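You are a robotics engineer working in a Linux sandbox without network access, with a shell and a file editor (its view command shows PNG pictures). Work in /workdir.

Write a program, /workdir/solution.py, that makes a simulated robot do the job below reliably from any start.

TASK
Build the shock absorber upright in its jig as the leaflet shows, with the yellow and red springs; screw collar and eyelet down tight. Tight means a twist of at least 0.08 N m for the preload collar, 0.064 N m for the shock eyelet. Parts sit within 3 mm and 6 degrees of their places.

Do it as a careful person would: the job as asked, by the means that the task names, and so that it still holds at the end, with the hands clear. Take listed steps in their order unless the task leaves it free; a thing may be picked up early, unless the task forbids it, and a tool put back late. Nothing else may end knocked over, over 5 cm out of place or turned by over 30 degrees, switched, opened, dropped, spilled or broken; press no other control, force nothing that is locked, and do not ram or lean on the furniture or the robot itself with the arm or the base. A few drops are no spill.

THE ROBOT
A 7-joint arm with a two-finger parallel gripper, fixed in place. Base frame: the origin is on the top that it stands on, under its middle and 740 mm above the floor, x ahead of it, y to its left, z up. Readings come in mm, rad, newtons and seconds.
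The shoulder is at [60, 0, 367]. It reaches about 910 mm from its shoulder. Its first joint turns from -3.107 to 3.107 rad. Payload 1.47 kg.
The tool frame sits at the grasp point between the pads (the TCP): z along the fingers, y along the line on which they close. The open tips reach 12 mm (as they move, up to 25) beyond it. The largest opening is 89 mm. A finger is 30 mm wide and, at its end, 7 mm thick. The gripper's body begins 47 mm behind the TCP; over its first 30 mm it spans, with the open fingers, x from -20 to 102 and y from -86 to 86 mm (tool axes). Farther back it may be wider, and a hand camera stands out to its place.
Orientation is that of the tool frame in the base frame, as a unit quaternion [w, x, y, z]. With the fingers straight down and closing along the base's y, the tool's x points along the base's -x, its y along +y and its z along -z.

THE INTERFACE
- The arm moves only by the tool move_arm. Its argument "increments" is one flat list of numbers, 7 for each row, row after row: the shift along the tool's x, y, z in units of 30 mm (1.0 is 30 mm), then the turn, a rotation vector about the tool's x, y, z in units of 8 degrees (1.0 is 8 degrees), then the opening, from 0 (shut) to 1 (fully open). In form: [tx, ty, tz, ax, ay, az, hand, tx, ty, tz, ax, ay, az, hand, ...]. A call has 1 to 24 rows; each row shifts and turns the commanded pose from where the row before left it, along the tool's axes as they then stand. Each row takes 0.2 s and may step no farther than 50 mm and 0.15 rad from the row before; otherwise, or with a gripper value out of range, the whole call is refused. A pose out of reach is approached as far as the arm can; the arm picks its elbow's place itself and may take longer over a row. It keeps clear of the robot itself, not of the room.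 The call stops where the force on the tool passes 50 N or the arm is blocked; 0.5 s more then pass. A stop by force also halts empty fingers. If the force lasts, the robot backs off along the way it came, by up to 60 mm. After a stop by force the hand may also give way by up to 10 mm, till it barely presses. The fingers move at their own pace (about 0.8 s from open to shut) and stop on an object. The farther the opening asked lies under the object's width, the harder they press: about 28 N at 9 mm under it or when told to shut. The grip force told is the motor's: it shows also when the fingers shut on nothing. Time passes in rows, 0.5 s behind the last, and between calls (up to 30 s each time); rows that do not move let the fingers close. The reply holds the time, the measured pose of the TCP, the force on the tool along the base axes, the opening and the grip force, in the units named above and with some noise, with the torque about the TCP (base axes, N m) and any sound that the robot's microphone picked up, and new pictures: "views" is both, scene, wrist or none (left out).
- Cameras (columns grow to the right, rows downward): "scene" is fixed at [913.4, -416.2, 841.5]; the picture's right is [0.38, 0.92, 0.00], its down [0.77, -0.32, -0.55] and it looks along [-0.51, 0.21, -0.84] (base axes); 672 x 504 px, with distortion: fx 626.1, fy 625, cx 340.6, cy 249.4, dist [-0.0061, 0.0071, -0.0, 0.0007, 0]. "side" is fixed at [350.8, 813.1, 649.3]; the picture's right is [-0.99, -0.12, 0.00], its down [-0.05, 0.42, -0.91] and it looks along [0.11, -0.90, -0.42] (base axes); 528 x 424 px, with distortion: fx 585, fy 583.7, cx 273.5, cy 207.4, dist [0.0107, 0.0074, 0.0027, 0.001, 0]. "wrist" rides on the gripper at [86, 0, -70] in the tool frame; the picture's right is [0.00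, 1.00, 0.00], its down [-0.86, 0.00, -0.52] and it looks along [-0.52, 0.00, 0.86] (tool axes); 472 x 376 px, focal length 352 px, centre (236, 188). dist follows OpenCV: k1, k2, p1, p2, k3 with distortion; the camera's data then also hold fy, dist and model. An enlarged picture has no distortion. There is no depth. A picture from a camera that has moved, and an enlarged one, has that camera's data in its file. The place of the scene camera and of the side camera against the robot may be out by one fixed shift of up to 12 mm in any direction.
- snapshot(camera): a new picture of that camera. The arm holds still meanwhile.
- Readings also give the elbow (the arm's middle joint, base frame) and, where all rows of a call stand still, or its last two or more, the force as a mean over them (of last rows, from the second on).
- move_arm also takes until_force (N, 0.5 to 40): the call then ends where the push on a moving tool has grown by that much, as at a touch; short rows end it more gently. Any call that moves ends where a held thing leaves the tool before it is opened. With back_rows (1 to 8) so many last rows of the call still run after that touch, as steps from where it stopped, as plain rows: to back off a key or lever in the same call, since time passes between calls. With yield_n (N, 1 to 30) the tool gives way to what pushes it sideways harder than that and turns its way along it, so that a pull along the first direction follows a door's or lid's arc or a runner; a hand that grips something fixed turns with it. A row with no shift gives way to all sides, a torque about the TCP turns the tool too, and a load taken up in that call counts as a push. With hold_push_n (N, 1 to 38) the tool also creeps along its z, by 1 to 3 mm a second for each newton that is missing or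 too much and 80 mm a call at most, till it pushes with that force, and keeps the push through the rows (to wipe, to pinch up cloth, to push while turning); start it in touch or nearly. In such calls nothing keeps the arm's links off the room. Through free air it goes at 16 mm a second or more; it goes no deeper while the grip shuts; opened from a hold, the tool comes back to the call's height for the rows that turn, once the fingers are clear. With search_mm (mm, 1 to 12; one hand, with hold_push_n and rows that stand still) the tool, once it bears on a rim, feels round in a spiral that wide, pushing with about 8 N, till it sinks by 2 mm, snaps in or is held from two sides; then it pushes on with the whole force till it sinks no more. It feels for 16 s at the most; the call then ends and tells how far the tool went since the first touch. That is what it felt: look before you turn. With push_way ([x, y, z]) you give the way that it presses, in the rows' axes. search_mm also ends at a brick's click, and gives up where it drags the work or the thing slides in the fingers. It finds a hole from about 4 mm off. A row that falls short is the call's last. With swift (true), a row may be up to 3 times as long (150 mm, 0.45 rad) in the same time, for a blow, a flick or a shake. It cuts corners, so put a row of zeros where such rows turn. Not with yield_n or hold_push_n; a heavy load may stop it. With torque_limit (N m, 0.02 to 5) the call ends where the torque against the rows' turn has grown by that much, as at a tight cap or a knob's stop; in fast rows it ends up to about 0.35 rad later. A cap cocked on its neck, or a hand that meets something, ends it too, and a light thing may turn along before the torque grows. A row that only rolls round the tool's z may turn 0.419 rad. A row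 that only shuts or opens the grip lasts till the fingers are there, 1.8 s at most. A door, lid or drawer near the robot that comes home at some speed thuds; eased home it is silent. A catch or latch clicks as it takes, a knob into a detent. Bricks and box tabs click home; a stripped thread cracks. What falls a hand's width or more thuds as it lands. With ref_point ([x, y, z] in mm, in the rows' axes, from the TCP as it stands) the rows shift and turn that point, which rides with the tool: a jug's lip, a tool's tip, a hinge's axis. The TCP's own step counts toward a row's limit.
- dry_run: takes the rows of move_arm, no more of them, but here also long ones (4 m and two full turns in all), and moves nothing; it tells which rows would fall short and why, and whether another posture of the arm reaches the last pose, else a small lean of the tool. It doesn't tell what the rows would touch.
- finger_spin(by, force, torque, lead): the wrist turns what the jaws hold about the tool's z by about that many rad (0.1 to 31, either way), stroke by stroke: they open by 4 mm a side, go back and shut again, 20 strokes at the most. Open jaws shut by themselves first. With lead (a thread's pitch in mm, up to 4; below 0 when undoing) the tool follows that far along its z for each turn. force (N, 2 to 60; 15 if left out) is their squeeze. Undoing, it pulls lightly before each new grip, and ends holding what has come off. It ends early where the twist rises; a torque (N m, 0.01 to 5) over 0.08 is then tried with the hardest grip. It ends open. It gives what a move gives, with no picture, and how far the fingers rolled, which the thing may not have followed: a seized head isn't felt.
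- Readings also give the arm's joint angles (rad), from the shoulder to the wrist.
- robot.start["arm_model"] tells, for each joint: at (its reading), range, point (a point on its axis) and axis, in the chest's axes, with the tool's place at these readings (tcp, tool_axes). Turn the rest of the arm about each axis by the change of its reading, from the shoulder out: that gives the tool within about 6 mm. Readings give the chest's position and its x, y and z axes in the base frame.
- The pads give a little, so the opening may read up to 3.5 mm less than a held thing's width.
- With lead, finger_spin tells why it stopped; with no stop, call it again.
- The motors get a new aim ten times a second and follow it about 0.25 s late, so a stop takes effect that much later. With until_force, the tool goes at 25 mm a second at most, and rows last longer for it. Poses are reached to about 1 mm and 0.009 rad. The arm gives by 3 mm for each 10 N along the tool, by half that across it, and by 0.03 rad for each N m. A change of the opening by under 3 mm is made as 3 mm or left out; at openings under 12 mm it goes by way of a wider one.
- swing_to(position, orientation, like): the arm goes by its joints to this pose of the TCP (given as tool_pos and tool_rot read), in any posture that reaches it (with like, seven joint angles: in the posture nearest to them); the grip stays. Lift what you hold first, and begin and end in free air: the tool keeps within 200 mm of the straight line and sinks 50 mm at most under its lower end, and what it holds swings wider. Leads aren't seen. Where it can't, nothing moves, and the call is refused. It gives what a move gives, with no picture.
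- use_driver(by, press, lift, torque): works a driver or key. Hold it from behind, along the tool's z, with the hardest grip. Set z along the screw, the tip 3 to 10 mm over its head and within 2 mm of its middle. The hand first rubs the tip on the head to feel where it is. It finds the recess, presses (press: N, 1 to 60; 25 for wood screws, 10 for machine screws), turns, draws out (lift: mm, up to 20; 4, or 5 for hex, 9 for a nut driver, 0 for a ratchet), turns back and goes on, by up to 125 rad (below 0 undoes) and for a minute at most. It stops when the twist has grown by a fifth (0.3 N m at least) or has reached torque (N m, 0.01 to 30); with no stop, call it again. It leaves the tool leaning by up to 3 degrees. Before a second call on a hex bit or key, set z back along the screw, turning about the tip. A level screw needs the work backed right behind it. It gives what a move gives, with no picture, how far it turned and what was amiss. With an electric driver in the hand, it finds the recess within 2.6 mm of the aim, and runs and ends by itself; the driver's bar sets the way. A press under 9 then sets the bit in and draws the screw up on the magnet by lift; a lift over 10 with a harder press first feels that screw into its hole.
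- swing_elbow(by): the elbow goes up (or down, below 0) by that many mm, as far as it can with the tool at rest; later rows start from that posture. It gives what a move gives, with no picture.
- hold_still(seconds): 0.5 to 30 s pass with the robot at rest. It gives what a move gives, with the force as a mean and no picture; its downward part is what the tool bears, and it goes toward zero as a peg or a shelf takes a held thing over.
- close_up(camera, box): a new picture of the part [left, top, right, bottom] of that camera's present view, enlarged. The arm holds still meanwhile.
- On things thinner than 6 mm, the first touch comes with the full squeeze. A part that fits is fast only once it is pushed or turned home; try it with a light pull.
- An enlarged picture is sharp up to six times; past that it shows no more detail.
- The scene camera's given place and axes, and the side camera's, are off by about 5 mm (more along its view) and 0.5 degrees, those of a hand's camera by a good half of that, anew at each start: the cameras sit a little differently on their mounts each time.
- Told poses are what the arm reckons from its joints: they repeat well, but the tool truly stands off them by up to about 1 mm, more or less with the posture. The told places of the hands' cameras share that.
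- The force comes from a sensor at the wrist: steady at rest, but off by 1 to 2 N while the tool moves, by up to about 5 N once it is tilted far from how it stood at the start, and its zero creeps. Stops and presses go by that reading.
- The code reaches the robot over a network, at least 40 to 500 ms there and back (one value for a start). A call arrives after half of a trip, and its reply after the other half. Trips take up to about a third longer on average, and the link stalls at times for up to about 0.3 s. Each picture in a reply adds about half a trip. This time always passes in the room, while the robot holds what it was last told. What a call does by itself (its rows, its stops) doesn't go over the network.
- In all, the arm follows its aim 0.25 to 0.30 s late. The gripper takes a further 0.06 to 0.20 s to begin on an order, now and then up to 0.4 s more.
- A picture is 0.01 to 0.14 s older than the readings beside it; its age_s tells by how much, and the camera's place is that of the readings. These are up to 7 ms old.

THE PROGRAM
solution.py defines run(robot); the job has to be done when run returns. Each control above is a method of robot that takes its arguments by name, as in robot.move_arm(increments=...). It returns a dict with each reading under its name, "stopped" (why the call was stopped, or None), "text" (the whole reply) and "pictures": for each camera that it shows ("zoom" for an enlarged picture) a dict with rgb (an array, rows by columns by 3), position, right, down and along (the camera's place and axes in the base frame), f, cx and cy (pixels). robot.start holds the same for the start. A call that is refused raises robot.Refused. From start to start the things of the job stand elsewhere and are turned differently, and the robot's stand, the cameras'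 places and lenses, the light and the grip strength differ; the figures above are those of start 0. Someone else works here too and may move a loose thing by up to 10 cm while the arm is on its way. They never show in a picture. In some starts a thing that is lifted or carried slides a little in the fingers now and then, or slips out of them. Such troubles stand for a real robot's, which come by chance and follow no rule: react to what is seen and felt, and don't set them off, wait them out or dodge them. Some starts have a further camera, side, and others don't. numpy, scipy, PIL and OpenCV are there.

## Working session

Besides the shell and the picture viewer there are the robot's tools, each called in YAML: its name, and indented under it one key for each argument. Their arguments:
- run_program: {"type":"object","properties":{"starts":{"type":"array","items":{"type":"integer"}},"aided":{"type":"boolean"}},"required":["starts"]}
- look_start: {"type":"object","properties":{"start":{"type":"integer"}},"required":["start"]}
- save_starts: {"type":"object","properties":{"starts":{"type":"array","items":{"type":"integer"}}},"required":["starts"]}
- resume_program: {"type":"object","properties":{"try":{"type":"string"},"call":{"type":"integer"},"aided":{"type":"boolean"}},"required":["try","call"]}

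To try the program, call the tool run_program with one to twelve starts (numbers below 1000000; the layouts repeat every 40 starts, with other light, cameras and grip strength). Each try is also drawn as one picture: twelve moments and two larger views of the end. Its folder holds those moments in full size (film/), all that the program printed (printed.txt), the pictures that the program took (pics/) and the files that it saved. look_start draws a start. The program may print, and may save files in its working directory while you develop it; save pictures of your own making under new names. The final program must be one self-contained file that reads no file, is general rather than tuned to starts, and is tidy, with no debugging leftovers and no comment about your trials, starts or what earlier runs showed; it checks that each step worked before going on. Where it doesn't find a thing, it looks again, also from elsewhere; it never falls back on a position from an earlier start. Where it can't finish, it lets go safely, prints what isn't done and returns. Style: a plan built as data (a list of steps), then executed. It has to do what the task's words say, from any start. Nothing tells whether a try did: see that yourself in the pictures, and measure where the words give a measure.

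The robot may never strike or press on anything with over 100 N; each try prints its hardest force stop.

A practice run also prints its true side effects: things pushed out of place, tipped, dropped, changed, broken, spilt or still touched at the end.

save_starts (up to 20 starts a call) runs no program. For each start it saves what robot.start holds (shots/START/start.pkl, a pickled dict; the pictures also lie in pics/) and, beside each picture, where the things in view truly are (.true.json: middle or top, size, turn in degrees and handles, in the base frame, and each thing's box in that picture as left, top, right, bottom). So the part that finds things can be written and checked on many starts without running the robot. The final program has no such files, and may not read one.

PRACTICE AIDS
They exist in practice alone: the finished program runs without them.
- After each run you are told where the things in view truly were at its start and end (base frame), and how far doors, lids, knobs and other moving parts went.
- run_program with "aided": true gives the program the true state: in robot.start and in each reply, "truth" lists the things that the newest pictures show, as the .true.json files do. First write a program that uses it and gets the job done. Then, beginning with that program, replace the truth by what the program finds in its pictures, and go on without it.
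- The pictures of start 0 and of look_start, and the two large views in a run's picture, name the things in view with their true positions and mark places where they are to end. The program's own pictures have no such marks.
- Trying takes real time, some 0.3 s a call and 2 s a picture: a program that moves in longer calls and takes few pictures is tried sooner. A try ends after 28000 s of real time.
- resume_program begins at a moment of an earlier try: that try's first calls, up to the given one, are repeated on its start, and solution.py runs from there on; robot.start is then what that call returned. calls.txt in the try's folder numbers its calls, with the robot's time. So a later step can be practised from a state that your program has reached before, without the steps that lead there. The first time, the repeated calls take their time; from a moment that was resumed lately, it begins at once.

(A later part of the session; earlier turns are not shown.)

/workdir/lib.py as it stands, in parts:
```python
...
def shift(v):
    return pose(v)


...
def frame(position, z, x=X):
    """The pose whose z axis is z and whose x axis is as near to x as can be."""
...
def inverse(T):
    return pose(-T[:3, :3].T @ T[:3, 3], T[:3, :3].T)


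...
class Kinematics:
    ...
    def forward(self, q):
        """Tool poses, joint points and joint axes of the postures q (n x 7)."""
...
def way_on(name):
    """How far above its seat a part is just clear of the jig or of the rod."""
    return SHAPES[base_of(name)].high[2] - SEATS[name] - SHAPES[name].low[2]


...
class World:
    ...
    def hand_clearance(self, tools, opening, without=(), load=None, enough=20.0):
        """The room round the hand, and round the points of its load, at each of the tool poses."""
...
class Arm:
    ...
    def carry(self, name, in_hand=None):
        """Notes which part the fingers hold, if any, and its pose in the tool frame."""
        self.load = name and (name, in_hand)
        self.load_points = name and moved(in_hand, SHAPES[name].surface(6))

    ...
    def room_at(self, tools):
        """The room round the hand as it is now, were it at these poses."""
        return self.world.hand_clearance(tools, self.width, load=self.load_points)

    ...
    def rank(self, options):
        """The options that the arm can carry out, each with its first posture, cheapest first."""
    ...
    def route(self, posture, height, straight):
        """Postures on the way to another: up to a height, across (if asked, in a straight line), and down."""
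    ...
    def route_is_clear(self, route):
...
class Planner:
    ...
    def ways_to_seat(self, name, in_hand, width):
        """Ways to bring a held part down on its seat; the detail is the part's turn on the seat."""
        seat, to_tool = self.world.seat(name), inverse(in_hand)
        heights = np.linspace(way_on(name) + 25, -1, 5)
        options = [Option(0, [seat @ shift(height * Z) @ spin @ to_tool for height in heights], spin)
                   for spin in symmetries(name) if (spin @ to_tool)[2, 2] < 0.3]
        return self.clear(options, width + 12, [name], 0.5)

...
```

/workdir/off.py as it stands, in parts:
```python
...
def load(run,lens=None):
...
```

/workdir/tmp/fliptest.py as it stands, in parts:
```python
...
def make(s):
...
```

```bash
cd /workdir; cat src/50_arm.py src/60_scout.py
```

```text
# ---------------------------------------------------------------- moving

class NoWay(Trouble):
    """The arm cannot get there."""


@dataclass
class Option:
    """One way to do a piece of work: the tool poses that it passes, the first in free air."""
    cost: float
    path: list
    detail: object = None
    posture: np.ndarray = None


def folding(q):
    """By how much postures draw the wrist in too close to the shoulder."""
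    return np.maximum(np.maximum(q[:, 3] - 2.85, -0.7 - q[:, 1]), 0)


def awkwardness(q):
    """The cost of postures with the wrist straight or bent far, or the elbow stretched, folded or out to the side."""
    wrist = np.interp(q[:, 5], [-1.7, -1.2, -0.8, -0.35, 0, 0.35, 0.9, 1.7, 2.1, 3.1], [2, 0.7, 0.7, 1.3, 3.5, 0.7, 0, 0, 0.5, 4])
    return wrist + 4 * np.maximum(0.9 - q[:, 3], 0) + 4 * folding(q) + 0.5 * np.abs(q[:, 2])


class Arm:
    """Moves the hand clear of everything in the world, and takes the wrist camera's pictures."""

    def __init__(self, robot, world):
        self.robot, self.world, self.lens = robot, world, Lens()
        self.kinematics = Kinematics(robot.start)
        self.note(robot.start)
        self.aim, self.opening = self.tool, min(self.width, FULL_OPENING)
        self.load = self.load_points = None
        self.blank = View(robot.start["pictures"]["wrist"], self.lens)
        self.mount = inverse(self.tool) @ self.blank.told

    def note(self, reply):
        w, x, y, z = reply["tool_rot"]
        self.tool = pose(reply["tool_pos"], Rotation.from_quat([x, y, z, w]).as_matrix())
        self.joints, self.width = np.array(reply["joint angles"]), reply["grip_width"]
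        self.force = np.array(reply.get("mean force") or reply["contact_force"])
        self.torque = np.array(reply["wrist_torque"])
        self.stopped = reply["stopped"]
        if self.stopped:
            self.aim = self.tool

    def rows(self, poses):
        rows, last = [], self.aim
        for T in poses:
            step, last = inverse(last) @ T, T
            rows += [*step[:3, 3] / 30, *rotvec_of(step) / (8 * DEG), self.opening / FULL_OPENING]
        return [float(value) for value in rows]

    def go(self, *goals, step=35, **options):
        """Goes straight from goal to goal, a row at least for each. Gives why it stopped early, if it did."""
        poses = [T for A, B in zip((self.aim, *goals), goals) for T in between(A, B, step, 0.14)]
        for first in range(0, len(poses), 24):
            batch = poses[first:first + 24]
            reply = self.robot.move_arm(increments=self.rows(batch), **options)
            self.aim = batch[-1]
            self.note(reply)
            self.check_load()
            if self.stopped:
                return self.stopped
        return None

    def go_freely(self, *goals, **options):
        """Goes through free air. Half of what it misses the goal by is made up for in the next move."""
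        if self.go(*goals, **options):
            raise Trouble(f"the arm was stopped: {self.stopped}")
        self.aim = halfway(self.aim, self.tool)

    def rise_to(self, height):
        self.go_freely(shift(max(height - self.aim[2, 3], 0) * Z) @ self.aim)

    def set_opening(self, opening):
        self.opening = float(np.clip(opening, 0, FULL_OPENING))
        self.go(self.aim, self.aim)

    def carry(self, name, in_hand=None):
        """Notes which part the fingers hold, if any, and its pose in the tool frame."""
        self.load = name and (name, in_hand)
        self.load_points = name and moved(in_hand, SHAPES[name].surface(6))

    def check_load(self):
        if self.load and (self.width < 5 or "left the tool" in (self.stopped or "")):
            name = self.load[0]
            self.carry(None)
            raise Trouble(f"the {name} slipped out of the fingers")

    def room_at(self, tools):
        """The room round the hand as it is now, were it at these poses."""
        return self.world.hand_clearance(tools, self.width, load=self.load_points)

    def reaches(self, goals):
        """Whether the robot itself finds the straight ways through these goals within reach."""
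        poses = [T for A, B in zip((self.aim, *goals), goals) for T in between(A, B, 150, 0.5)]
        return not self.robot.dry_run(increments=self.rows(poses[:24])).get("would fall short")

    def rank(self, options):
        """The options that the arm can carry out, each with its first posture, cheapest first."""
        if not options:
            return []
        kinematics = self.kinematics
        paths = np.array([option.path for option in options])
        bearing = np.arctan2(paths[:, 0, 1, 3], paths[:, 0, 0, 3] - kinematics.points[0, 0])
        seeds = [np.tile(self.joints, (len(options), 1))]
        for forearm, wrist, roll in ((0, 1.1, 0), (0, 1.1, 3), (1.5, 0.9, 0), (-1.5, 0.9, 0), (0, -0.7, 0), (3, -0.7, 0)):
            seeds.append(np.column_stack([bearing, np.tile([0.2, 0, 2, forearm, wrist, roll], (len(options), 1))]))
        swivels = (0, 0.6, -0.6) if len(options) <= 50 else (0,)
        owner = np.tile(np.arange(len(options)), len(seeds) * len(swivels))
        first, good = kinematics.solve(paths[owner, 0], np.vstack(seeds * len(swivels)), 24,
                                       np.repeat(swivels, len(seeds) * len(options)))
        good &= kinematics.room(first) > 0.08
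        owner, first = owner[good], first[good]
        q, strain = first, np.zeros(len(first))
        for k in range(paths.shape[1]):
            if not len(q):
                return []
            q, good = kinematics.solve(paths[owner, k], q, 5)
            room = kinematics.room(q)
            strain = np.maximum(strain, awkwardness(q) + 8 * np.maximum(0.3 - room, 0))
            good &= (room > 0.08) & (q[:, 3] > 0.6) & (self.world.arm_clearance(kinematics, q) > 5)
            owner, first, q, strain = owner[good], first[good], q[good], strain[good]
        costs = np.array([options[k].cost for k in owner]) + strain + 0.12 * norm(first - self.joints)
        ranked = {}
        for k in np.argsort(costs):
            option = options[owner[k]]
            ranked.setdefault(owner[k], Option(costs[k], option.path, option.detail, first[k]))
        return list(ranked.values())

    def enter(self, options):
        """Goes to the first pose of the best option that proves workable, and gives that option."""
        for option in self.rank(options)[:8]:
            if self.travel(option.posture):
                self.go_freely(option.path[0])
                if len(option.path) == 1 or self.reaches(option.path[1:]):
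                    return option
        raise NoWay("the arm finds no way to get there")

    def route(self, posture, height, straight):
        """Postures on the way to another: up to a height, across (if asked, in a straight line), and down."""
        kinematics = self.kinematics
        pieces = np.ceil(np.max(np.abs(posture - self.joints) / [0.7, 0.9, 0.9, 0.9, 1.3, 1.1, 2.0]))
        shares = np.linspace(0, 1, int(pieces) + 1)[:, None]
        postures = self.joints + shares * (posture - self.joints)
        goals = kinematics.forward(postures)[0]
        if straight:
            goals[:, :3, 3] = goals[0, :3, 3] + shares * (goals[-1] - goals[0])[:3, 3]
        goals[:, 2, 3] = np.maximum(goals[:, 2, 3], height)
        postures = np.clip(kinematics.solve(goals, postures, 10)[0], kinematics.low + 0.05, kinematics.high - 0.05)
        postures[:, 5] = np.copysign(np.maximum(np.abs(postures[:, 5]), 0.3), postures[:, 5])
        route = [self.joints]
        for q in (*postures, posture):
            if q is posture or min(norm(q - route[-1]), norm(q - posture)) > 0.06:
                route.append(q)
        return route

    def route_is_clear(self, route):
        postures = np.vstack([np.linspace(a, b, int(np.abs(b - a).max() / 0.04) + 2) for a, b in zip(route, route[1:])])
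        tools = self.kinematics.forward(postures)[0]
        room = self.room_at(tools)
        from_ends = np.minimum(norm(tools[:, :3, 3] - tools[0, :3, 3]), norm(tools[:, :3, 3] - tools[-1, :3, 3]))
        ends = min(room[0], room[-1], 15)
        return (room[-1] > 0 and np.all(room >= np.minimum(15, ends - 1 + 0.2 * from_ends))
                and folding(postures).max() < folding(postures[[0, -1]]).max() + 0.1
                and tools[:, 2, 3].min() > min(tools[0, 2, 3], tools[-1, 2, 3], 150) - 10
                and self.world.arm_clearance(self.kinematics, postures).min() > 0)

    def travel(self, posture):
        """Swings to a posture, no higher than needed to stay clear. Tells whether it got there."""
        for straight, height in itertools.product((True, False), (0, 140, 190, 250, 310, 380, 460)):
            route = self.route(posture, height, straight)
            if self.route_is_clear(route) and all(self.swing(q) for q in route[1:]):
                return True
        return False

    def swing(self, posture):
        """Goes to a posture by the joints, or failing that by rows along the same way. Tells whether it got there."""
        way = self.kinematics.forward(np.linspace(self.joints, posture, 7)[1:])[0]
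        x, y, z, w = Rotation.from_matrix(way[-1, :3, :3]).as_quat().tolist()
        try:
            reply = self.robot.swing_to(position=way[-1, :3, 3].tolist(), orientation=[w, x, y, z], like=posture.tolist())
        except self.robot.Refused:
            if not self.reaches(way):
                return False
            self.go_freely(*way)
        else:
            self.aim = way[-1]
            self.note(reply)
            self.check_load()
            if self.stopped:
                raise Trouble(f"the arm was stopped: {self.stopped}")
        return np.abs(self.joints - posture).max() < 0.7

    def view_from(self, tool):
        """The wrist camera as it would stand at a pose of the tool, to foresee what it would show."""
        view = copy.copy(self.blank)
        view.told, view.tool = tool @ self.mount, tool
        view.hand = [(fingers(round(self.width)), np.eye(4))] + ([(SHAPES[self.load[0]], self.load[1])] if self.load else [])
        return view

    def picture(self, points=None, radius=0):
        """A wrist picture: the whole view, or enlarged on what lies within a radius of the points."""
        view = self.view_from(self.tool)
        if points is None:
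            picture = self.robot.snapshot(camera="wrist")["pictures"]["wrist"]
        else:
            points = np.atleast_2d(points)
            uv, margin, size = view.project(points), radius / view.pixel(points)[:, None], view.size
            low, high = (uv - margin).min(0), (uv + margin).max(0)
            half = np.clip(np.max((high - low) / size) / 2, 1 / 12, 1 / 2) * size
            middle = np.clip((low + high) / 2, half, size - half)
            box = [float(value) for value in (*(middle - half), *(middle + half))]
            picture = self.robot.close_up(camera="wrist", box=box)["pictures"]["zoom"]
        tool = self.tool.copy()
        tool[:3, 3] = picture["position"] - tool[:3, :3] @ self.mount[:3, 3]
        return View(picture, self.lens, tool, view.hand)

    def look_from(self, point, distance, slant, shun=(), without=(), rolls=None):
        """Aims the wrist camera at a point, slanted about this much and well apart from the shunned eyes."""
        options = []
        for lean in (slant, abs(slant - 17 * DEG), slant + 15 * DEG, slant + 28 * DEG):
            for bearing in np.arange(0, 360, 30) * DEG:
                way = np.sin(lean) * heading(bearing) + np.cos(lean) * Z
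                eye = point + distance * way
                sides = unit(np.cross(way, heading(np.arange(4) * np.pi / 2 + 0.1)))
                if (all(angle_between(way, other - point) > 33 * DEG for other in shun)
                        and all(self.world.in_sight(point + 20 * way + 22 * side, eye, (*GROUND, *without)) for side in sides)):
                    for roll in np.arange(0, 360, 60) * DEG if rolls is None else rolls:
                        tool = frame(eye, -way, heading(roll)) @ inverse(self.mount)
                        options.append(Option(2.5 * abs(lean - slant) + 0.6 * angle_between(tool[:3, 2], -Z), [tool]))
        options.sort(key=lambda option: option.cost + 0.3 * gap(option.path[0], self.tool)[1])
        for first in range(0, len(options), 100):
            batch = options[first:first + 100]
            room = self.room_at([option.path[0] for option in batch])
            batch = [option for option, spare in zip(batch, room) if spare >= 18]
            if self.rank(batch):
                return self.enter(batch)
        raise NoWay("the arm finds no place to look from")


# ---------------------------------------------------------------- finding things

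LOOSE = ("body", "green spring", "red spring", "yellow spring", "collar", "cup", "eyelet", "coupler")
OVER_THE_BOARD = ((190, 70), (190, -80), (0, -80), (-190, -80), (-190, 70), (0, 70))
ROUND_THE_BOARD = ((330, 120), (330, -110), (100, -150), (-100, -150), (-330, -110), (-330, 120), (-100, 150), (100, 150))


class Moved(Trouble):
    """A thing is no longer where it was seen."""


class Scout:
    """Keeps the world up to date with the cameras."""

    def __init__(self, robot, arm, world):
        self.robot, self.arm, self.world = robot, arm, world
        self.fixed_views = []
        self.handled = set()
        self.calibrated = False

    def overview(self, points, distance=400):
        """Whole wrist pictures from above those of the points that the arm can look at."""
        views = []
        for point in points:
            with contextlib.suppress(NoWay):
                self.arm.look_from(point, distance, 12 * DEG, without=self.world.stack)
                views.append(self.arm.picture())
        return views

    def find_bench(self):
        """Finds the board and the leaflet roughly: by the fixed cameras, failing that by the wrist camera."""
        cameras = [name for name in self.robot.start["pictures"] if name != "wrist"]
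        self.fixed_views = [View(self.robot.start["pictures"]["scene"], Lens())]
        board = find_board(self.fixed_views)
        self.arm.set_opening(FULL_OPENING)
        self.arm.rise_to(380)
        wrist_views = []
        for bearing in np.array([0, -40, 40, -80, 80, -120, 120]) * DEG:
            if board is None:
                wrist_views += self.overview([450 * heading(bearing)], 560)
                self.fixed_views = [View(self.robot.snapshot(camera=name)["pictures"][name], Lens()) for name in cameras]
                board = find_board(self.fixed_views + wrist_views)
        if board is None:
            raise Trouble("the kit's board is nowhere to be seen")
        self.world.poses.update(board=board, fittings=board, jig=board @ JIG_HOME,
                                leaflet=find_leaflet(board, self.fixed_views + wrist_views))

    def calibrate_camera(self):
        """Learns the wrist camera's colour cast from the grey board, and its error on the hand from the jig."""
        arm, board = self.arm, self.world.poses["board"]
        arm.lens.error = np.eye(4)
        views = self.overview([self.world.poses["jig"][:3, 3]])
        grid = flat_poses(np.arange(-120, 121, 8), np.arange(-90, 91, 8), [0.0])[:, :3, 3] + BOARD_TOP * Z
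        colours = colours_at(moved(board, grid), views) + 1
        arm.lens.gain = np.median(colours.mean(1, keepdims=True) / colours, 0).astype(np.float32)
        fits = [recognise("jig", point, views) for point in candidates("jig", views, board, self.screens("jig"))[:2]]
        score, jig = max(fits, key=lambda found: found[0], default=(0, None))
        if score < 0.4:
            raise Trouble("the jig is not to be seen")
        self.world.move("jig", jig)
        middle, views = jig[:3, 3], []
        for distance, slant, roll in ((330, 5, 90), (330, 5, -90), (200, 25, -90), (200, 25, 0), (200, 25, 90), (200, 25, 180)):
            rolls = np.arctan2(middle[1], middle[0]) + (roll + np.array([-20, 0, 20])) * DEG
            with contextlib.suppress(NoWay):
                arm.look_from(middle, distance, slant * DEG, without=("jig",), rolls=rolls)
                views.append(arm.picture(middle, 70))
        jig = calibrate(arm.lens, SHAPES["jig"], jig, views)
        if len(views) < 4 or min(agreement(SHAPES["jig"], jig, [view], reach=0.9) for view in views) < SURE - 0.15:
            raise Trouble("the wrist camera's views of the jig do not agree")
        self.world.move("jig", jig)
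        self.calibrated = True

    def survey(self):
        """Looks over the whole board and finds every thing that is not yet assembled."""
        poses = self.world.poses
        views = self.overview(moved(poses["board"], [(x, y, 15) for x, y in OVER_THE_BOARD]))
        poses["board"] = poses["fittings"] = refine_board(poses["board"], views)
        poses["leaflet"] = find_leaflet(poses["board"], self.fixed_views + views)
        if "body" not in self.handled:
            poses.setdefault("body", poses["board"] @ BODY_HOME)
        taken = [*self.world.stack[1:], *(self.arm.load or ())[:1]]
        doubtful = [name for name in ("jig", *LOOSE) if name not in taken and not self.spot(name, views)]
        for name in doubtful:
            self.search(name, views)
        if not any(self.world.is_on_the_stack(name) for name in self.handled.difference(taken)):
            self.check_stack(views)

    def check_stack(self, views):
        """Strikes off the stack, from the top down, the parts that are seen not to sit on it."""
        world = self.world
        for name in world.stack[:0:-1]:
            if not self.confirm(name, world.poses[name][:3, 3], world.poses[name]):
                self.spot(name, views, where_it_was=False)
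            if world.is_seated(name):
                return
            on_the_stack = world.is_on_the_stack(name)
            world.strike_off(name)
            if on_the_stack:
                return

    def check_springs(self, *names):
        """Looks round the things that the hand is about to work at, for springs that now stand elsewhere."""
        poses = self.world.poses
        views = self.overview([poses[name][:3, 3] for name in names])
        for spring in SPRINGS:
            if spring in poses and spring not in (*names, *self.world.stack):
                for point in candidates(spring, views, poses["board"], self.screens(spring))[:1]:
                    if norm((point - poses[spring][:3, 3])[:2]) > 20:
                        self.confirm(spring, point)

    def measure_jig(self):
        """Sees from low on two sides how the jig is turned, since screwing may have dragged it round."""
        world, views = self.world, []
        last = world.poses["jig"]
        block = last[:3, 3] + 10 * Z
        for _ in range(2):
            self.arm.look_from(block, 220, 52 * DEG, [view.eye for view in views], ["fittings", *world.stack])
            views.append(self.arm.picture(block, 55))
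        guesses = [last @ turn(angle * DEG * Z) for angle in range(-88, 89, 4)]
        score, T = best_fit(SHAPES["jig"], guesses, views, freedom=ON_BOARD, screens=world.screens(["jig"], block))
        if score < SURE - 0.1:
            raise Moved("the jig is no longer where it was")
        world.poses["jig"] = T

    def spot(self, name, views, where_it_was=True):
        """Looks for a thing in wide views, first where it last was. Tells whether it is beyond doubt."""
        last = self.world.poses.get(name)
        places = [(last[:3, 3], last)] if where_it_was and last is not None else []
        places += [(point, None) for point in candidates(name, views, self.world.poses["board"], self.screens(name))[:2]]
        for point, expected in places:
            score, T = recognise(name, point, views, self.screens(name, point), expected, name in self.handled)
            if score > (SURE - 0.1 if name in ("jig", "body") and expected is not None else 0.68):
                if name != "jig" or gap(T, last)[0] > 4:
                    self.world.move(name, T)
                return True
        return False

    def screens(self, name, point=None):
        """What may hide a thing; the stack does not count for the jig, since it goes where the jig goes."""
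        if name == "jig":
            return self.world.screens(self.world.stack, point)
        return self.world.screens([name], point)

    def confirm(self, name, point, expected=None):
        """Takes two close looks at a place. Tells whether the thing is there, and if so notes its pose."""
        size = norm(SHAPES[name].high[1:])
        near = [name, "fittings", *(self.world.stack if point[2] > 55 or name == "jig" else ())]
        slant = (50 if point[2] > 55 else 28) * DEG
        views = []
        with contextlib.suppress(NoWay):
            for _ in range(2):
                self.arm.look_from(point, 205 + 0.5 * size, slant, [view.eye for view in views], near)
                views.append(self.arm.picture(point, size + (22 if expected is not None else 32)))
        if not views:
            return False
        screens = self.screens(name, point)
        score, T = recognise(name, point, views, screens, expected, name in self.handled)
        if score < SURE or min(agreement(SHAPES[name], T, [view], screens) for view in views) < SURE - 0.1:
            return False
        self.world.move(name, T)
        return True

    def search(self, name, views=None):
        """Looks for a thing all over the board, on the stack if it may have got there, and round the board."""
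        board, tried = self.world.poses["board"], []
        for stations in (OVER_THE_BOARD, ROUND_THE_BOARD):
            views = views or self.overview(moved(board, [(x, y, 15) for x, y in stations]))
            for point in candidates(name, views, board, self.screens(name)):
                if all(norm(point - other) > 15 for other in tried):
                    tried.append(point)
                    score, T = recognise(name, point, views, self.screens(name, point), None, name in self.handled)
                    if self.confirm(name, T[:3, 3] if score > 0.4 else point, T if score > 0.4 else None):
                        return
            if name in self.handled and stations is OVER_THE_BOARD:
                for height in np.arange(0, way_on(name), 25):
                    T = raised_by(self.world.seat(name), height)
                    if self.confirm(name, T[:3, 3], T):
                        return
            views = None
        raise Trouble(f"the {name} is nowhere to be seen")

    def locate(self, name):
        """Measures a thing's pose closely, searching for it if it is no longer where it was."""
        last = self.world.poses.get(name)
        if last is None or not self.confirm(name, last[:3, 3], last):
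            self.search(name)
        return self.world.poses[name]
```

```bash
cd /workdir; cat src/45_world.py dev/hooks.py dev/drops.py lg.sh; ls runs | tail -30
```

```text
# ---------------------------------------------------------------- what stands where

GROUND = ("table", "board")
# Heights of the parts' middles over the body's middle (the body's: over the jig's), as they come to rest.
SEATS = {"body": 87.3, "collar": -42, "yellow spring": -28, "coupler": -7.9, "red spring": 30.6, "cup": 66.8, "eyelet": 97.3}
BODY_HEIGHT = JIG_HOME[2, 3] + SEATS["body"]
# How far the threaded parts go down from there.
TRAVEL = {"collar": 6, "eyelet": 5}
REVERSIBLE = ("yellow spring", "red spring", "coupler")


def base_of(name):
    return "jig" if name == "body" else "body"


def way_on(name):
    """How far above its seat a part is just clear of the jig or of the rod."""
    return SHAPES[base_of(name)].high[2] - SEATS[name] - SHAPES[name].low[2]


def on_axis(T, height):
    """The point of a pose's z axis at a height."""
    return T[:3, 3] + T[:3, 2] * (height - T[2, 3]) / max(T[2, 2], 0.5)


class World:
    """The poses of all things as last seen, the stack of the assembled ones from the jig up,
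    by how many degrees the threaded ones were turned, and which of these are tight."""

    def __init__(self):
        self.poses = {"table": np.eye(4), "stand": np.eye(4)}
        self.stack = ["jig"]
        self.turned, self.tight = {}, set()

    def move(self, name, T):
        """Notes a thing's new pose; what is stacked on it goes along."""
        if name in self.stack and name in self.poses:
            change = T @ inverse(self.poses[name])
            for upper in self.stack[self.stack.index(name) + 1:]:
                self.poses[upper] = change @ self.poses[upper]
            if name == "body" and T[2, 2] > 0.99:
                self.poses["jig"] = pose(on_axis(T, JIG_HOME[2, 3]), self.poses["jig"][:3, :3])
        self.poses[name] = T

    def strike_off(self, name):
        """Notes that a part, and so all above it, is not on the stack any more."""
        while name in self.stack:
            self.tight.discard(self.stack.pop())

    def seat(self, name):
        base, height = self.poses[base_of(name)], BODY_HEIGHT + (0 if name == "body" else SEATS[name])
        return frame(on_axis(base, height), base[:3, 2], self.poses["jig"][:3, 0])

    def seating_error(self, name):
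        """How far a part is beside and above its seat, and how much it leans."""
        T = inverse(self.seat(name)) @ self.poses[name]
        lean = angle_between(T[:3, 2], Z)
        return norm(T[:2, 3]), T[2, 3], min(lean, np.pi - lean) if name in REVERSIBLE else lean

    def is_seated(self, name):
        beside, above, lean = self.seating_error(name)
        return beside < 7 and -2.5 - TRAVEL.get(name, 0) < above < 2.2 and lean < 4.5 * DEG

    def is_on_the_stack(self, name):
        beside, above, _ = self.seating_error(name)
        return beside < 15 and above > -12

    def things(self, without=()):
        return [(SHAPES[name], T) for name, T in self.poses.items() if name not in without]

    def screens(self, without, point=None, within=130):
        """The things that may hide others, or those of them near a point."""
        return [(shape, T) for shape, T in self.things((*without, *GROUND))
                if point is None or shape.distance(moved(inverse(T), point)) < within]

    def clearance(self, points, needs, without=(), enough=20.0):
        """The least room (at most `enough`) that each set of points (sets x points x 3) has to spare."""
        room = np.full(len(points), enough)
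        owner = np.repeat(np.arange(len(points)), points.shape[1])
        needs, points = np.tile(needs, len(points)), points.reshape(-1, 3)
        for shape, T in self.things(without):
            top = T[2, 3] + np.maximum(T[2, :3] * shape.low, T[2, :3] * shape.high).sum()
            near = np.flatnonzero(points[:, 2] - needs < top + enough)
            local = moved(inverse(T), points[near])
            close = np.maximum(shape.low - local, local - shape.high).max(1) - needs[near] < enough
            near = near[close]
            np.minimum.at(room, owner[near], shape.distance(local[close]) - needs[near])
        return room

    def hand_clearance(self, tools, opening, without=(), load=None, enough=20.0):
        """The room round the hand, and round the points of its load, at each of the tool poses."""
        points, needs = hand_points(round(opening))
        if load is not None:
            points, needs = np.vstack([points, load]), np.r_[needs, np.zeros(len(load))]
        tools = np.reshape(tools, (-1, 4, 4))
        placed = points @ tools[:, :3, :3].transpose(0, 2, 1) + tools[:, None, :3, 3]
        return self.clearance(placed, needs, without, enough)

    def arm_clearance(self, kinematics, postures):
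        tools, joints, _ = kinematics.forward(postures)
        balls = [tools[:, :3, 3] - tools[:, :3, 2] * back for back in (205, 245)]
        balls += [joints[:, 5] + (joints[:, 3] - joints[:, 5]) * share for share in (0, 0.25, 0.5, 0.75, 1)]
        return self.clearance(np.stack(balls, 1), np.array([48, 48, 72, 66, 66, 70, 75.0]), ("stand",))

    def in_sight(self, point, eye, without=()):
        return not any(shape.hides(moved(inverse(T), [point]), moved(inverse(T), eye))[0]
                       for shape, T in self.things(without))


import signal as _signal, threading as _threading, os as _os
def _watchdog(seconds):
    t=_threading.Timer(seconds,lambda:_os._exit(3)); t.daemon=True; t.start()
import pickle, time, traceback
_L=open('log.txt','w'); _t0=time.time(); _S={'n':0,'clock':0,'truth':{},'tag':''}
def log(*a):
    _L.write('%6.1f '%_S['clock']+' '.join(str(np.round(x,2).tolist()) if isinstance(x,(np.ndarray,np.floating,float)) else str(x) for x in a)+'\n'); _L.flush()
NAMES={'shock jig':'jig','shock body':'body','preload collar':'collar','short spring':'yellow spring','spring coupler':'coupler','long red spring':'red spring','spring cup':'cup','shock eyelet':'eyelet','long green spring':'green spring','shock kit board':'board','shock leaflet':'leaflet'}
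class Spy:
    def __init__(s,robot):
        s.r=robot; s.Refused=robot.Refused; s.start=robot.start; s.calls=0; s.see(robot.start)
    def see(s,o):
        if 'clock' in o: _S['clock']=o['clock']
        t=o.get('truth')
        if t:
            for x in (t['things'] if isinstance(t,dict) else t): _S['truth'][NAMES.get(x['name'],x['name'])]=x
    def __getattr__(s,name):
        f=getattr(s.r,name)
        def call(**kw):
            try: o=f(**kw)
            except s.Refused as e:
                log('   REFUSED',name,str(e)[:100],np.array(kw.get('like',0))); raise
            s.calls+=1; s.see(o)
            if name=='swing_to' and np.abs(np.array(o['joint angles'])-kw['like']).max()>0.35: log(' MISS',np.array(kw['like']),np.array(o['joint angles']))
            if name=='dry_run':
                if o.get('would fall short'): log('   dry',str(o['would fall short'])[:200])
            elif 'tool_pos' in o:
                log('   #%d'%s.calls,name[:5],len(kw.get('increments',[]))//7,{k:v for k,v in kw.items() if k not in('increments','position','orientation','like')} or '',o['tool_pos'],'F',o.get('mean force') or o['contact_force'],'T',o['wrist_torque'],'w',o['grip_width'],'q',np.array(o['joint angles']),(o['stopped'] or '')[:110],o.get('sound',''),o.get('sounds',''))
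            return o
        return call
_vinit=View.__init__
def _view(self,picture,lens,tool=None,hand=()):
    opening=round(2*(hand[0][0].solids[0].place[1,3]-3.5)) if hand else 0
    _vinit(self,picture,lens,tool,hand); _S['n']+=1; self.number=_S['n']
    d={k:v for k,v in picture.items() if k!='rgb'}; d.update(jpg=cv2.imencode('.png',self.rgb[:,:,::-1])[1],tool=tool,opening=opening,load=(_NAME[id(hand[1][0])],hand[1][1]) if len(hand)>1 else None,error=lens.error.copy(),gain=lens.gain.copy(),truth=dict(_S['truth']),tag=_S['tag'],number=_S['n'])
    with open('views.pkl','ab') as f: pickle.dump(d,f)
    log('   view',_S['n'],_S['tag'])
View.__init__=_view
def _p(T):
    return '%s ax%s yaw%.1f'%(np.round(T[:3,3],1).tolist(),np.round(T[:3,2],3).tolist(),np.degrees(yaw_of(T)))
def _tr(n):
    t=_S['truth'].get(n); return '' if not t else ' TRUE %s tilt%s yaw%s'%(t['centre'],t.get('tilt'),t.get('yaw'))
_NAME={id(v):k for k,v in SHAPES.items()}; _D={'depth':0}
def _wrap(owner,name,after=None):
    f=getattr(owner,name) if owner else globals()[name]
    def g(*a,**k):
        if owner:
            old=_S['tag']; _S['tag']=name+':'+str(a[1] if len(a)>1 and isinstance(a[1],str) else ''); log('>>',_S['tag'])
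        t0=time.process_time()
        if not owner: _D['depth']+=1
        try: r=f(*a,**k)
        except Trouble as e: log('!!',name,e); raise
        except Exception: log('!! CRASH',traceback.format_exc()); raise
        finally:
            if owner: _S['tag']=old
            else: _D['depth']-=1
        if after and _D['depth']==0: after(r,a,k,time.process_time()-t0)
        return r
    if owner: setattr(owner,name,g)
    else: globals()[name]=g
def _rec(kind,shape,score,T,views,guess=None):
    with open('fits.pkl','ab') as f: pickle.dump(dict(kind=kind,name=shape,score=score,T=T,guess=guess,views=[v.number for v in views],hand=any(v.tool is not None and np.allclose(v.tool,np.eye(4)) for v in views),tag=_S['tag'],clock=_S['clock']),f)
def _fit(r,a,k,t):
    n=_NAME.get(id(a[0]),'?'); log(' fit',n,'%.2f'%r[0],_p(r[1]),'d',(r[1]-a[1])[:3,3],'r',np.degrees(rotvec_of(r[1]@inverse(a[1]))),_tr(n)); _rec('fit',n,r[0],r[1],a[2],a[1])
def _recog(r,a,k,t):
    log(' rec',a[0],'%.2f'%r[0],_p(r[1]),'%.1fs'%t,_tr(a[0])); _rec('rec',a[0],r[0],r[1],a[2][:3])
_wrap(None,'fit',_fit); _wrap(None,'best_fit',lambda r,a,k,t: (log(' best',_NAME.get(id(a[0])),'%.2f'%r[0],_p(r[1]),'%.1fs'%t),_rec('best',_NAME.get(id(a[0])),r[0],r[1],a[2]))); _wrap(None,'recognise',_recog)
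for _n in ('check_stack','measure_jig','find_bench','calibrate_camera','survey','search','confirm'): _wrap(Scout,_n)
for _n in ('assemble','pick','put_on','tighten','measure_base','measure_in_hand','set_down','recover'):
    if hasattr(Worker,_n): _wrap(Worker,_n)
for _n in ('ways_to_grip','ways_to_turn'): _wrap(Planner,_n,lambda r,a,k,t: log(' options',len(r),'%.1fs'%t))
def _se(self,name,_f=World.seating_error):
    r=_f(self,name)
    if r[0]<30 and _S.get('se')!=r: _S['se']=r; log(' seating',name,'beside %.1f above %.1f lean %.1f'%(r[0],r[1],np.degrees(r[2])))
    return r
World.seating_error=_se
def _tw(self,axis,_f=Worker.twist):
    r=_f(self,axis); log(' twist %.3f'%r); return r
Worker.twist=_tw
def _en(self,options,_f=Arm.enter):
    r=_f(self,options)
    if len(r.path)>1: log(' entered cost %.2f'%r.cost,'of',len(options),'last',_p(r.path[-1]),'x',r.path[-1][:3,0],[(round(d.cost,2),round(np.degrees(np.arctan2(-d.tool[2,0],-d.tool[2,2])))) if isinstance(d,Grip) else d for d in (r.detail if isinstance(r.detail,tuple) else ()) if not isinstance(d,np.ndarray)])
    return r
Arm.enter=_en
_lg=Worker.let_go
def _letgo(self,opening):
    n=self.arm.load[0]; _lg(self,opening); log(' letgo',n,_p(self.world.poses[n]),'height %.1f'%(inverse(self.world.seat(n))@self.world.poses[n])[2,3])
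Worker.let_go=_letgo
_run=run
def run(robot):
    _watchdog(3300)
    try: _run(Spy(robot))
    except Exception:
        log(traceback.format_exc()); print('CRASH',traceback.format_exc()[-600:])
    log('END real %.0f cpu %.0f'%(time.time()-_t0,time.process_time()))
_DR={}; _rng=None
def _release(arm,poses):
    name=arm.load[0]; rows=np.array(arm.rows(poses)).reshape(-1,7); rows[-3:,6]=min(1,(arm.width+9)/89)
    reply=arm.robot.move_arm(increments=[float(x) for x in rows.ravel()]); arm.aim=poses[-1]; arm.note(reply)
    log('!! INJECTED drop',name,arm.tool[:3,3])
    arm.opening=arm.width+2
    load=arm.load; arm.load=None; arm.go(arm.aim,arm.aim,arm.aim); arm.set_opening(0); arm.load=load; arm.check_load()
_swing=Arm.swing
def _sw(self,posture):
    if self.load and _S['tag'].startswith('put_on') and _DR.get(self.load[0])=='swing':
        way=self.kinematics.forward(np.linspace(self.joints,posture,9)[1:])[0]
        if norm((way[0]-way[-1])[:2,3])>40:
            _DR.pop(self.load[0])
            poses=[T for A,B in zip((self.aim,*way),way) for T in between(A,B,35,0.14)][:24]
            _release(self,poses[:int(_rng.integers(3,len(poses)+1))])
    return _swing(self,posture)
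Arm.swing=_sw
_mb=Worker.measure_base
def _mb2(self,name):
    _mb(self,name)
    if _DR.get(name) in ('above','swing'):
        _DR.pop(name); _release(self.arm,[shift([*_rng.normal(0,5,2),0])@self.arm.aim]*3)
Worker.measure_base=_mb2
_po=Worker.put_on
def _po2(self,name):
    if _DR.get(name)=='invert':
        _DR.pop(name); arm=self.arm; opts=[]
        for spot,b in itertools.product(self.planner.free_spots(name),range(0,360,20)):
            tool=frame(spot+125*Z,-Z,heading(b*DEG))@turn(84*DEG*Y)
            if tool[2,0]>0: tool=frame(spot+125*Z,-Z,heading(b*DEG))@turn(-84*DEG*Y)
            if arm.room_at([tool])[0]>6: opts.append(Option(0,[tool]))
        arm.enter(opts); _release(arm,[arm.aim]*3)
    _po(self,name)
Worker.put_on=_po2
def run(robot):
    global _rng
    _watchdog(4500)
    _rng=np.random.default_rng(int(np.asarray(robot.start['pictures']['scene']['rgb']).sum()))
    for n in _rng.permutation(list(SEATS))[:4]:
        n=str(n); _DR[n]='invert' if n in('collar','cup') and _rng.random()<0.4 else 'above' if _rng.random()<0.25 else 'swing'
    print(dict(_DR))
    try: _run(Spy(robot))
    except Exception:
        log(traceback.format_exc()); print('CRASH',traceback.format_exc()[-600:])
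    log('END real %.0f cpu %.0f'%(time.time()-_t0,time.process_time()))
#!/bin/bash
# lg.sh run [from] [to]: the log without the raw calls
sed -n "/${2:-.}/,/${3:-END}/p" runs/$1/log.txt | grep -v -E "^ *[0-9.]+ +(${HIDE:-#|view|dry|twist})" | grep -v -E '>> (measure_in_hand|confirm|ways_to|measure_base)' | sed -e 's/ax\[/[/; s/, /,/g; s/^ *//; s/  */ /g' | cut -c1-${W:-170}
033_start2
033_start20
033_start3
033_start5
033_start6
033_start8
034_start21
034_start22
034_start23
034_start24
034_start25
034_start26
034_start27
034_start28
034_start29
034_start30
034_start31
034_start32
035_start0
035_start1
035_start10
035_start33
035_start34
035_start35
035_start36
035_start37
035_start38
035_start4
035_start7
035_start9
```

```bash
cd /workdir; python3 build.py; wc -l solution.py; cat build.py; cat tmp/fliptest.py
```

```text
1908 solution.py
import sys,glob
parts=sorted(glob.glob('src/*.py'))
txt=''.join(open(f).read() for f in parts)
open('lib.py','w').write(txt)
for extra in sys.argv[1:]: txt+='\n\n'+open(extra).read()
open('solution.py','w').write(txt.rstrip('\n')+'\n')
import sys; sys.path.insert(0,'.')
from off import *
from tools import lp,truth
import types
NAMES={'shock jig':'jig','shock body':'body','preload collar':'collar','short spring':'yellow spring','spring coupler':'coupler','long red spring':'red spring','spring cup':'cup','shock eyelet':'eyelet','long green spring':'green spring','shock kit board':'board','shock leaflet':'leaflet'}
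def make(s):
    T={NAMES.get(k,k):v for k,v in truth(s).items()}
    w=Worker(types.SimpleNamespace(start=lp('shots/%d/start.pkl'%s))); P=w.world.poses
    B=board_of(T); P.update(board=B,fittings=B,jig=B@JIG_HOME,leaflet=B@shift([0,215,0]))
    for n in LOOSE:
        if n in T: P[n]=pose(T[n]['centre'])
    P['eyelet']=frame(P['eyelet'][:3,3],X,Y) if 'eyelet' in P else pose([0,0,-100])
    P['body']=w.world.seat('body'); w.world.stack.append('body')
    return w
lean=lambda g: round(np.degrees(np.arctan2(-g.tool[2,0],-g.tool[2,2])))
if __name__=='__main__':
  for s in range(int(sys.argv[1]),12,2):
    w=make(s); P=w.world.poses; line='%2d'%s
    for n in ('collar','cup'):
        if n not in P: continue
        t0=time.time(); keep=P[n]; p=P[n][:3,3]
        P[n]=frame([p[0],p[1],14.5],-Z)
        r=w.planner.ways_to_grip(n,w.planner.ways_to_seat); line+=' | %s seat %d'%(n,len(r))
        r=w.planner.ways_to_grip(n,w.planner.ways_to_set_down); line+=' down %d'%len(r)
        if r:
            g=r[0].detail[0]; ih=inverse(r[0].path[-1])@P[n]
            o=w.arm.rank(w.planner.ways_to_set_down(n,ih,g.width))[0]; Q=o.path[-1]@ih
            line+=' lean %d amiss %.0f'%(lean(g),np.degrees(angle_between(Q[:3,2],Z)))
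            P[n]=frame(Q[:3,3],Q[:3,2]*[1,1,0])
            r=w.planner.ways_to_grip(n,w.planner.ways_to_seat); line+=' edge %d'%len(r)
            if r: line+=' lean %d c%.1f'%(lean(r[0].detail[0]),r[0].cost)
        P[n]=keep; line+=' %.0fs'%(time.time()-t0)
    print(line,flush=True)
```

run_program:
  starts: [101,102]
  aided: false

```text
start 101: the program ran to its end; ended at 1208 s after 736 calls; force stops 0; side effects: none; picture: runs/036_start101/film.png
truly, at the start (base frame, mm): shock body middle [628.0, 186.0, 26.0], turned -90.0 degrees; short spring middle [624.0, 40.0, 26.0], turned -119.0 degrees; spring coupler middle [579.0, -26.0, 15.0], turned 18.0 degrees; long red spring middle [251.0, -15.0, 43.0], turned -82.0 degrees; spring cup middle [304.0, 140.0, 15.0], turned -133.0 degrees; preload collar middle [601.0, 270.0, 12.0], turned 4.0 degrees; shock eyelet middle [295.0, 74.0, 14.0], turned -44.0 degrees; shock jig middle [450.0, 75.0, 28.0], turned 180.0 degrees; shock kit board middle [450.0, 110.0, 12.0], turned 180.0 degrees; long green spring middle [240.0, 50.0, 43.0], turned 180.0 degrees; shock leaflet middle [356.0, -200.0, 133.0], turned -170.0 degrees
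truly, at the end (base frame, mm): shock body middle [450.0, 76.0, 115.0], turned 176.0 degrees; short spring middle [451.0, 76.0, 87.0], turned -128.0 degrees; spring coupler middle [450.0, 76.0, 107.0], turned 13.0 degrees; long red spring middle [450.0, 76.0, 145.0], turned 124.0 degrees; spring cup middle [450.0, 76.0, 182.0], turned 166.0 degrees; preload collar middle [450.0, 76.0, 67.0], turned 15.0 degrees; shock eyelet middle [450.0, 76.0, 207.0], turned -1.0 degrees; shock jig middle [450.0, 76.0, 28.0], turned 179.0 degrees; shock kit board middle [450.0, 110.0, 12.0], turned 180.0 degrees; long green spring middle [240.0, 50.0, 43.0], turned 180.0 degrees; shock leaflet middle [356.0, -200.0, 133.0], turned -170.0 degrees
The shock absorber is built.

start 102: the program ran to its end; ended at 983 s after 681 calls; force stops 0; side effects: none; picture: runs/036_start102/film.png
truly, at the start (base frame, mm): shock body middle [628.0, 286.0, 26.0], turned -90.0 degrees; short spring middle [641.0, 44.0, 22.0], turned -99.0 degrees; spring coupler middle [681.0, 116.0, 15.0], turned -65.0 degrees; long red spring middle [305.0, 267.0, 43.0], turned 87.0 degrees; spring cup middle [480.0, 325.0, 15.0], turned 35.0 degrees; preload collar middle [403.0, 342.0, 15.0], turned 161.0 degrees; shock eyelet middle [311.0, 220.0, 14.0], turned 109.0 degrees; long green spring middle [240.0, 150.0, 43.0], turned 180.0 degrees; shock kit board middle [450.0, 210.0, 12.0], turned 180.0 degrees; shock jig middle [450.0, 175.0, 28.0], turned 180.0 degrees
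truly, at the end (base frame, mm): shock body middle [450.0, 175.0, 115.0], turned 173.0 degrees; short spring middle [449.0, 175.0, 87.0], turned -104.0 degrees; spring coupler middle [450.0, 175.0, 107.0], turned -78.0 degrees; long red spring middle [451.0, 175.0, 145.0], turned 81.0 degrees; spring cup middle [450.0, 175.0, 182.0], turned -2.0 degrees; preload collar middle [450.0, 175.0, 67.0], turned 111.0 degrees; shock eyelet middle [450.0, 175.0, 207.0], turned 175.0 degrees; shock jig middle [450.0, 175.0, 28.0], turned 176.0 degrees; shock kit board middle [450.0, 210.0, 12.0], turned 180.0 degrees; long green spring middle [240.0, 150.0, 43.0], turned 180.0 degrees; shock leaflet middle [374.0, -112.0, 133.0], turned 179.0 degrees
The shock absorber is built.
```

```bash
cd /workdir; grep -n -B12 "finds no way" runs/035_start33/log.txt | cut -c1-260 | head -60
```

```text
421- 450.8    view 72 pick:collar
422- 450.8  fit collar 0.89 [521.0, 308.7, 29.2] ax[-0.725, 0.689, 0.003] yaw46.4 d [1.31, 0.15, 0.0] r [0.01, 0.01, 0.0]  TRUE [520.0, 308.0, 29.0] tilt90 yaw46.0
423- 454.3    #290 move_ 13 {'until_force': 7} [503.2, 325.3, 50.1] F [-0.2, 1.3, 0.0] T [-0.11, -0.03, -0.09] w 58.1 q [0.91, 0.86, -0.02, 1.76, -1.06, 0.96, -0.66]   
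424- 456.3    #291 move_ 7 {'until_force': 7} [503.3, 325.7, 36.4] F [0.1, 1.3, 0.0] T [-0.11, 0.01, -0.12] w 58.1 q [0.91, 0.89, -0.02, 1.74, -1.07, 0.95, -0.64]   
425- 457.8    #292 move_ 2  [502.9, 325.7, 36.4] F [-0.06, 1.11, 0.61] T [-0.13, 0.04, -0.15] w 40.8 q [0.91, 0.89, -0.02, 1.74, -1.06, 0.96, -0.64]   
426- 459.0    #293 move_ 3  [503.0, 326.1, 47.2] F [0.0, 1.2, -0.4] T [-0.1, -0.02, -0.11] w 40.8 q [0.91, 0.87, -0.02, 1.75, -1.06, 0.96, -0.66]   
427- 460.6    #294 move_ 5  [502.8, 326.1, 111.5] F [0.0, 1.2, -0.2] T [-0.1, 0.0, -0.12] w 40.8 q [0.9, 0.71, 0.0, 1.82, -1.02, 1.02, -0.74]   
428- 460.6 >> measure_in_hand:
429- 460.6    view 73 measure_in_hand:
430- 460.6  fit collar 0.88 [-11.6, 0.5, 22.9] ax[0.673, -0.005, -0.74] yaw95.2 d [0.14, 0.5, -0.02] r [-0.26, 0.86, -0.22]  TRUE [520.0, 309.0, 104.0] tilt90 yaw46.0
431- 460.6  best collar 0.90 [-11.3, 0.5, 22.6] ax[0.67, -0.004, -0.743] yaw95.1 0.7s
432- 460.6 >> put_on:collar
433: 460.6 !! put_on the arm finds no way to get there
434: 460.6 !! assemble the arm finds no way to get there
```

```bash
cd /workdir; for r in 035_start35 035_start36 034_start25; do grep -n -B6 "put_on the arm finds no way" runs/$r/log.txt | cut -c1-230 ; grep -B22 "put_on the arm finds no way" runs/$r/log.txt | grep entered; done; cat off.py | head -40
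```

```text
272- 335.4    #197 move_ 5  [420.4, 215.4, 123.3] F [-0.4, -1.3, -0.7] T [0.16, -0.01, -0.01] w 39.8 q [0.63, 0.5, -0.04, 1.98, -0.11, 1.12, 1.0]   
273- 335.4 >> measure_in_hand:
274- 335.4    view 49 measure_in_hand:
275- 335.4  fit collar 0.89 [-11.6, 0.2, 23.8] ax[0.654, 0.003, -0.756] yaw-37.2 d [0.32, 0.2, 0.58] r [0.13, 2.15, 0.07]  TRUE [402.0, 211.0, 104.0] tilt57 yaw98.0
276- 335.4  best collar 0.91 [-12.2, 0.2, 24.3] ax[0.663, 0.001, -0.749] yaw-37.5 0.7s
277- 335.4 >> put_on:collar
278: 335.4 !! put_on the arm finds no way to get there
 323.1  entered cost 2.90 of 12 last [382.7, 215.4, 48.2] ax[-0.296, -0.341, -0.892] yaw-21.7 x [0.92, -0.37, -0.16] [(0.78, -43), 57]
215- 244.8    #146 move_ 5  [532.4, 179.1, 114.1] F [-0.2, 0.0, -1.4] T [0.0, -0.01, -0.01] w 23.1 q [0.12, 0.45, 0.3, 2.18, -0.86, 0.53, 1.79]   
216- 244.8 >> measure_in_hand:
217- 244.8    view 41 measure_in_hand:
218- 244.8  fit body 0.75 [-21.2, 0.1, 14.1] ax[-0.978, -0.006, -0.21] yaw75.0 d [0.3, 0.09, 0.86] r [-0.87, 3.08, 0.07]  TRUE [520.0, 188.0, 94.0] tilt96 yaw-136.0
219- 244.8  best body 0.75 [-21.4, -0.0, 14.5] ax[-0.978, -0.007, -0.209] yaw74.8 1.0s
220- 244.8 >> put_on:body
221: 244.8 !! put_on the arm finds no way to get there
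 233.5  entered cost 3.84 of 2 last [532.1, 178.9, 40.0] ax[0.237, -0.184, -0.954] yaw-37.9 x [0.75, -0.59, 0.3] [(0.73, 75), 39.8]
719- 696.1    #490 move_ 5  [334.8, -30.1, 115.5] F [-0.1, -0.4, -0.1] T [0.05, -0.02, -0.04] w 37.6 q [0.85, 0.47, -0.81, 2.36, 0.15, 1.12, 2.77]   
720- 696.1 >> measure_in_hand:
721- 696.1    view 82 measure_in_hand:
722- 696.1  fit cup 0.86 [-11.8, 0.8, 21.6] ax[0.623, -0.029, -0.782] yaw-160.8 d [-0.54, 0.84, -0.45] r [-1.37, 1.5, -1.08]  TRUE [330.0, -32.0, 91.0] tilt5 yaw-38.0
723- 696.1  best cup 0.90 [-12.2, 0.9, 21.9] ax[0.643, -0.097, -0.76] yaw-162.0 0.6s
724- 696.1 >> put_on:cup
725: 696.1 !! put_on the arm finds no way to get there
 685.1  entered cost 2.15 of 24 last [335.5, -30.3, 41.1] ax[-0.6, -0.183, -0.778] yaw-167.2 x [-0.76, -0.17, 0.63] [(0.17, -40), 53.8]
from lib import *
import lib, pickle, glob, time
from tools import montage
def load(run,lens=None):
    V=[]; lens=lens or Lens(); sl=Lens()
    with open(run+'/views.pkl','rb') as f:
        while True:
            try: d=pickle.load(f)
            except EOFError: break
            d['rgb']=cv2.imdecode(d.pop('jpg'),1)[:,:,::-1].copy()
            v=View(d,lens if d['tool'] is not None else sl,d['tool'],([(fingers(d['opening']),np.eye(4))]+([(SHAPES[d['load'][0]],d['load'][1])] if d.get('load') else [])) if d['tool'] is not None else ()); v.tag=d['tag']; v.truth=d['truth']; v.d=d; v.number=d['number']; V.append(v)
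    return V,lens
def draw(v,items,gain=1.5,scale=1):
    im=(255*(np.clip(v.rgb*v.lens.gain,0,255)/255.)**(1/gain)).astype(np.uint8)[:,:,::-1].copy()
    if scale!=1: im=cv2.resize(im,None,fx=scale,fy=scale,interpolation=cv2.INTER_CUBIC)
    for shape,T in items:
        P=moved(T,shape.wire[::2]) if isinstance(shape,Spring) else visible_outline(shape,T,v,())[0]
        for u in (v.project(P)+0.5)*scale-0.5:
            if np.all(np.abs(u)<5000): cv2.circle(im,(int(u[0]*16),int(u[1]*16)),10,(0,255,0),-1,cv2.LINE_AA,4)
    return im
def board_of(T):
    b=T['body']; B=frame([0,0,0],Z,heading((b['yaw']-90)*DEG)); B[:2,3]=b['centre'][:2]; return B@shift([178,76,0])
RUNS=sorted(glob.glob('runs/02[12]_*'))
def prep(r):
    V,lens=load(r); T=V[-1].truth; B=board_of(T); J=B@shift([0,35,28])
    cal=[v for v in V if v.tag.startswith('cal')]
    P=moved(B,np.array([[x,y,8] for x in np.arange(-100,100,5) for y in np.arange(-50,120,5) if np.hypot(x,y-35)>62]))
    c=np.concatenate([sample(v.rgb.astype(np.float32),v.project(P[v.sees(P)])) for v in cal[:2]])
    g=np.median(c.mean(1,keepdims=True)/(c+1),0); lens.gain=g.astype(np.float32)
    J1=calibrate(lens,SHAPES['jig'],J,cal)
    return V,lens,T,B,J1
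def starts_for(name,p,tilt=None):
    if name=='eyelet': return [frame(p,heading(a),heading(a+np.pi/2)) for a in np.arange(0,360,30)*DEG]
    axes=[Z]+[np.sin(24*DEG)*heading(a)+np.cos(24*DEG)*Z for a in np.arange(6)*np.pi/3]
    if 'spring' in name:
        if tilt and tilt>40: axes=[np.sin(t*DEG)*heading(a)+np.cos(t*DEG)*Z for t in (55,90) for a in np.arange(8)*np.pi/4]
        return [frame(p,a,heading(k*np.pi/2)) for a in axes for k in range(4)]
    return [frame(p,a) for a in axes]
```

```bash
cd /workdir; cat > tmp/noway.py <<'E'
import sys; sys.path.insert(0,'.'); sys.path.insert(0,'tmp')
from fliptest import *
cases={25:('cup',[-12.2,0.9,21.9],[0.643,-0.097,-0.76],[0.85,0.47,-0.81,2.36,0.15,1.12,2.77],37.6,['collar','yellow spring','coupler','red spring']),
35:('collar',[-12.2,0.2,24.3],[0.663,0.001,-0.749],[0.63,0.5,-0.04,1.98,-0.11,1.12,1.0],39.8,[]),
33:('collar',[-11.3,0.5,22.6],[0.67,-0.004,-0.743],[0.9,0.71,0.0,1.82,-1.02,1.02,-0.74],40.8,[]),
36:('body',[-21.4,0,14.5],[-0.978,-0.007,-0.209],[0.12,0.45,0.3,2.18,-0.86,0.53,1.79],23.1,[])}
for s,(n,p,a,q,width,st) in cases.items():
    w=make(s); P=w.world.poses; arm=w.arm
    for k in st: P[k]=w.world.seat(k); w.world.stack.append(k)
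    if n=='body': w.world.stack.pop()
    P.pop(n,None)
    arm.joints=np.array(q); arm.tool=arm.aim=arm.kinematics.forward(arm.joints[None])[0][0]; arm.width=width
    arm.carry(n,frame(p,a,Y))
    opts=w.planner.ways_to_seat(*arm.load,width); r=arm.rank(opts)
    print(s,n,len(opts),len(r),[round(o.cost,1) for o in r[:8]], 'room now',arm.room_at([arm.tool]))
    for o in r[:3]:
        print('   ',[int(bool(arm.route_is_clear(arm.route(o.posture,h,st)))) for st in (1,0) for h in (0,140,190,250,310,380,460)])
    seat=w.world.seat(n); 
    heights=np.linspace(way_on(n)+25,-1,5)
    T=[seat@shift(h*Z)@inverse(arm.load[1]) for h in heights]
    print('   clearance',w.world.hand_clearance(T,width+12,[n],enough=10.).round(1))
E
python3 tmp/noway.py
```

```text
25 cup 24 24 [np.float64(0.6), np.float64(0.6), np.float64(0.6), np.float64(0.7), np.float64(0.8), np.float64(0.9), np.float64(1.1), np.float64(1.1)] room now [13.03985293]
    [0, 0, 0, 0, 0, 0, 0, 0, 0, 0, 0, 0, 0, 0]
    [0, 0, 0, 0, 0, 0, 0, 0, 0, 0, 0, 0, 0, 0]
    [0, 0, 0, 0, 0, 0, 0, 0, 0, 0, 0, 0, 0, 0]
   clearance [10.  10.  10.  10.   5.7]
35 collar 24 24 [np.float64(1.1), np.float64(1.1), np.float64(1.2), np.float64(1.2), np.float64(1.3), np.float64(1.4), np.float64(1.4), np.float64(1.4)] room now [2.36231331]
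    [0, 0, 0, 0, 0, 0, 0, 0, 0, 0, 0, 0, 0, 0]
    [0, 0, 0, 0, 0, 0, 0, 0, 0, 0, 0, 0, 0, 0]
    [0, 0, 0, 0, 0, 0, 0, 0, 0, 0, 0, 0, 0, 0]
   clearance [10.  10.  10.  10.   0.6]
33 collar 0 0 [] room now [20.]
   clearance [10.  10.  10.  10.  -0.2]
36 body 0 0 [] room now [20.]
   clearance [10.  10.  10.   9.6  0.4]
```

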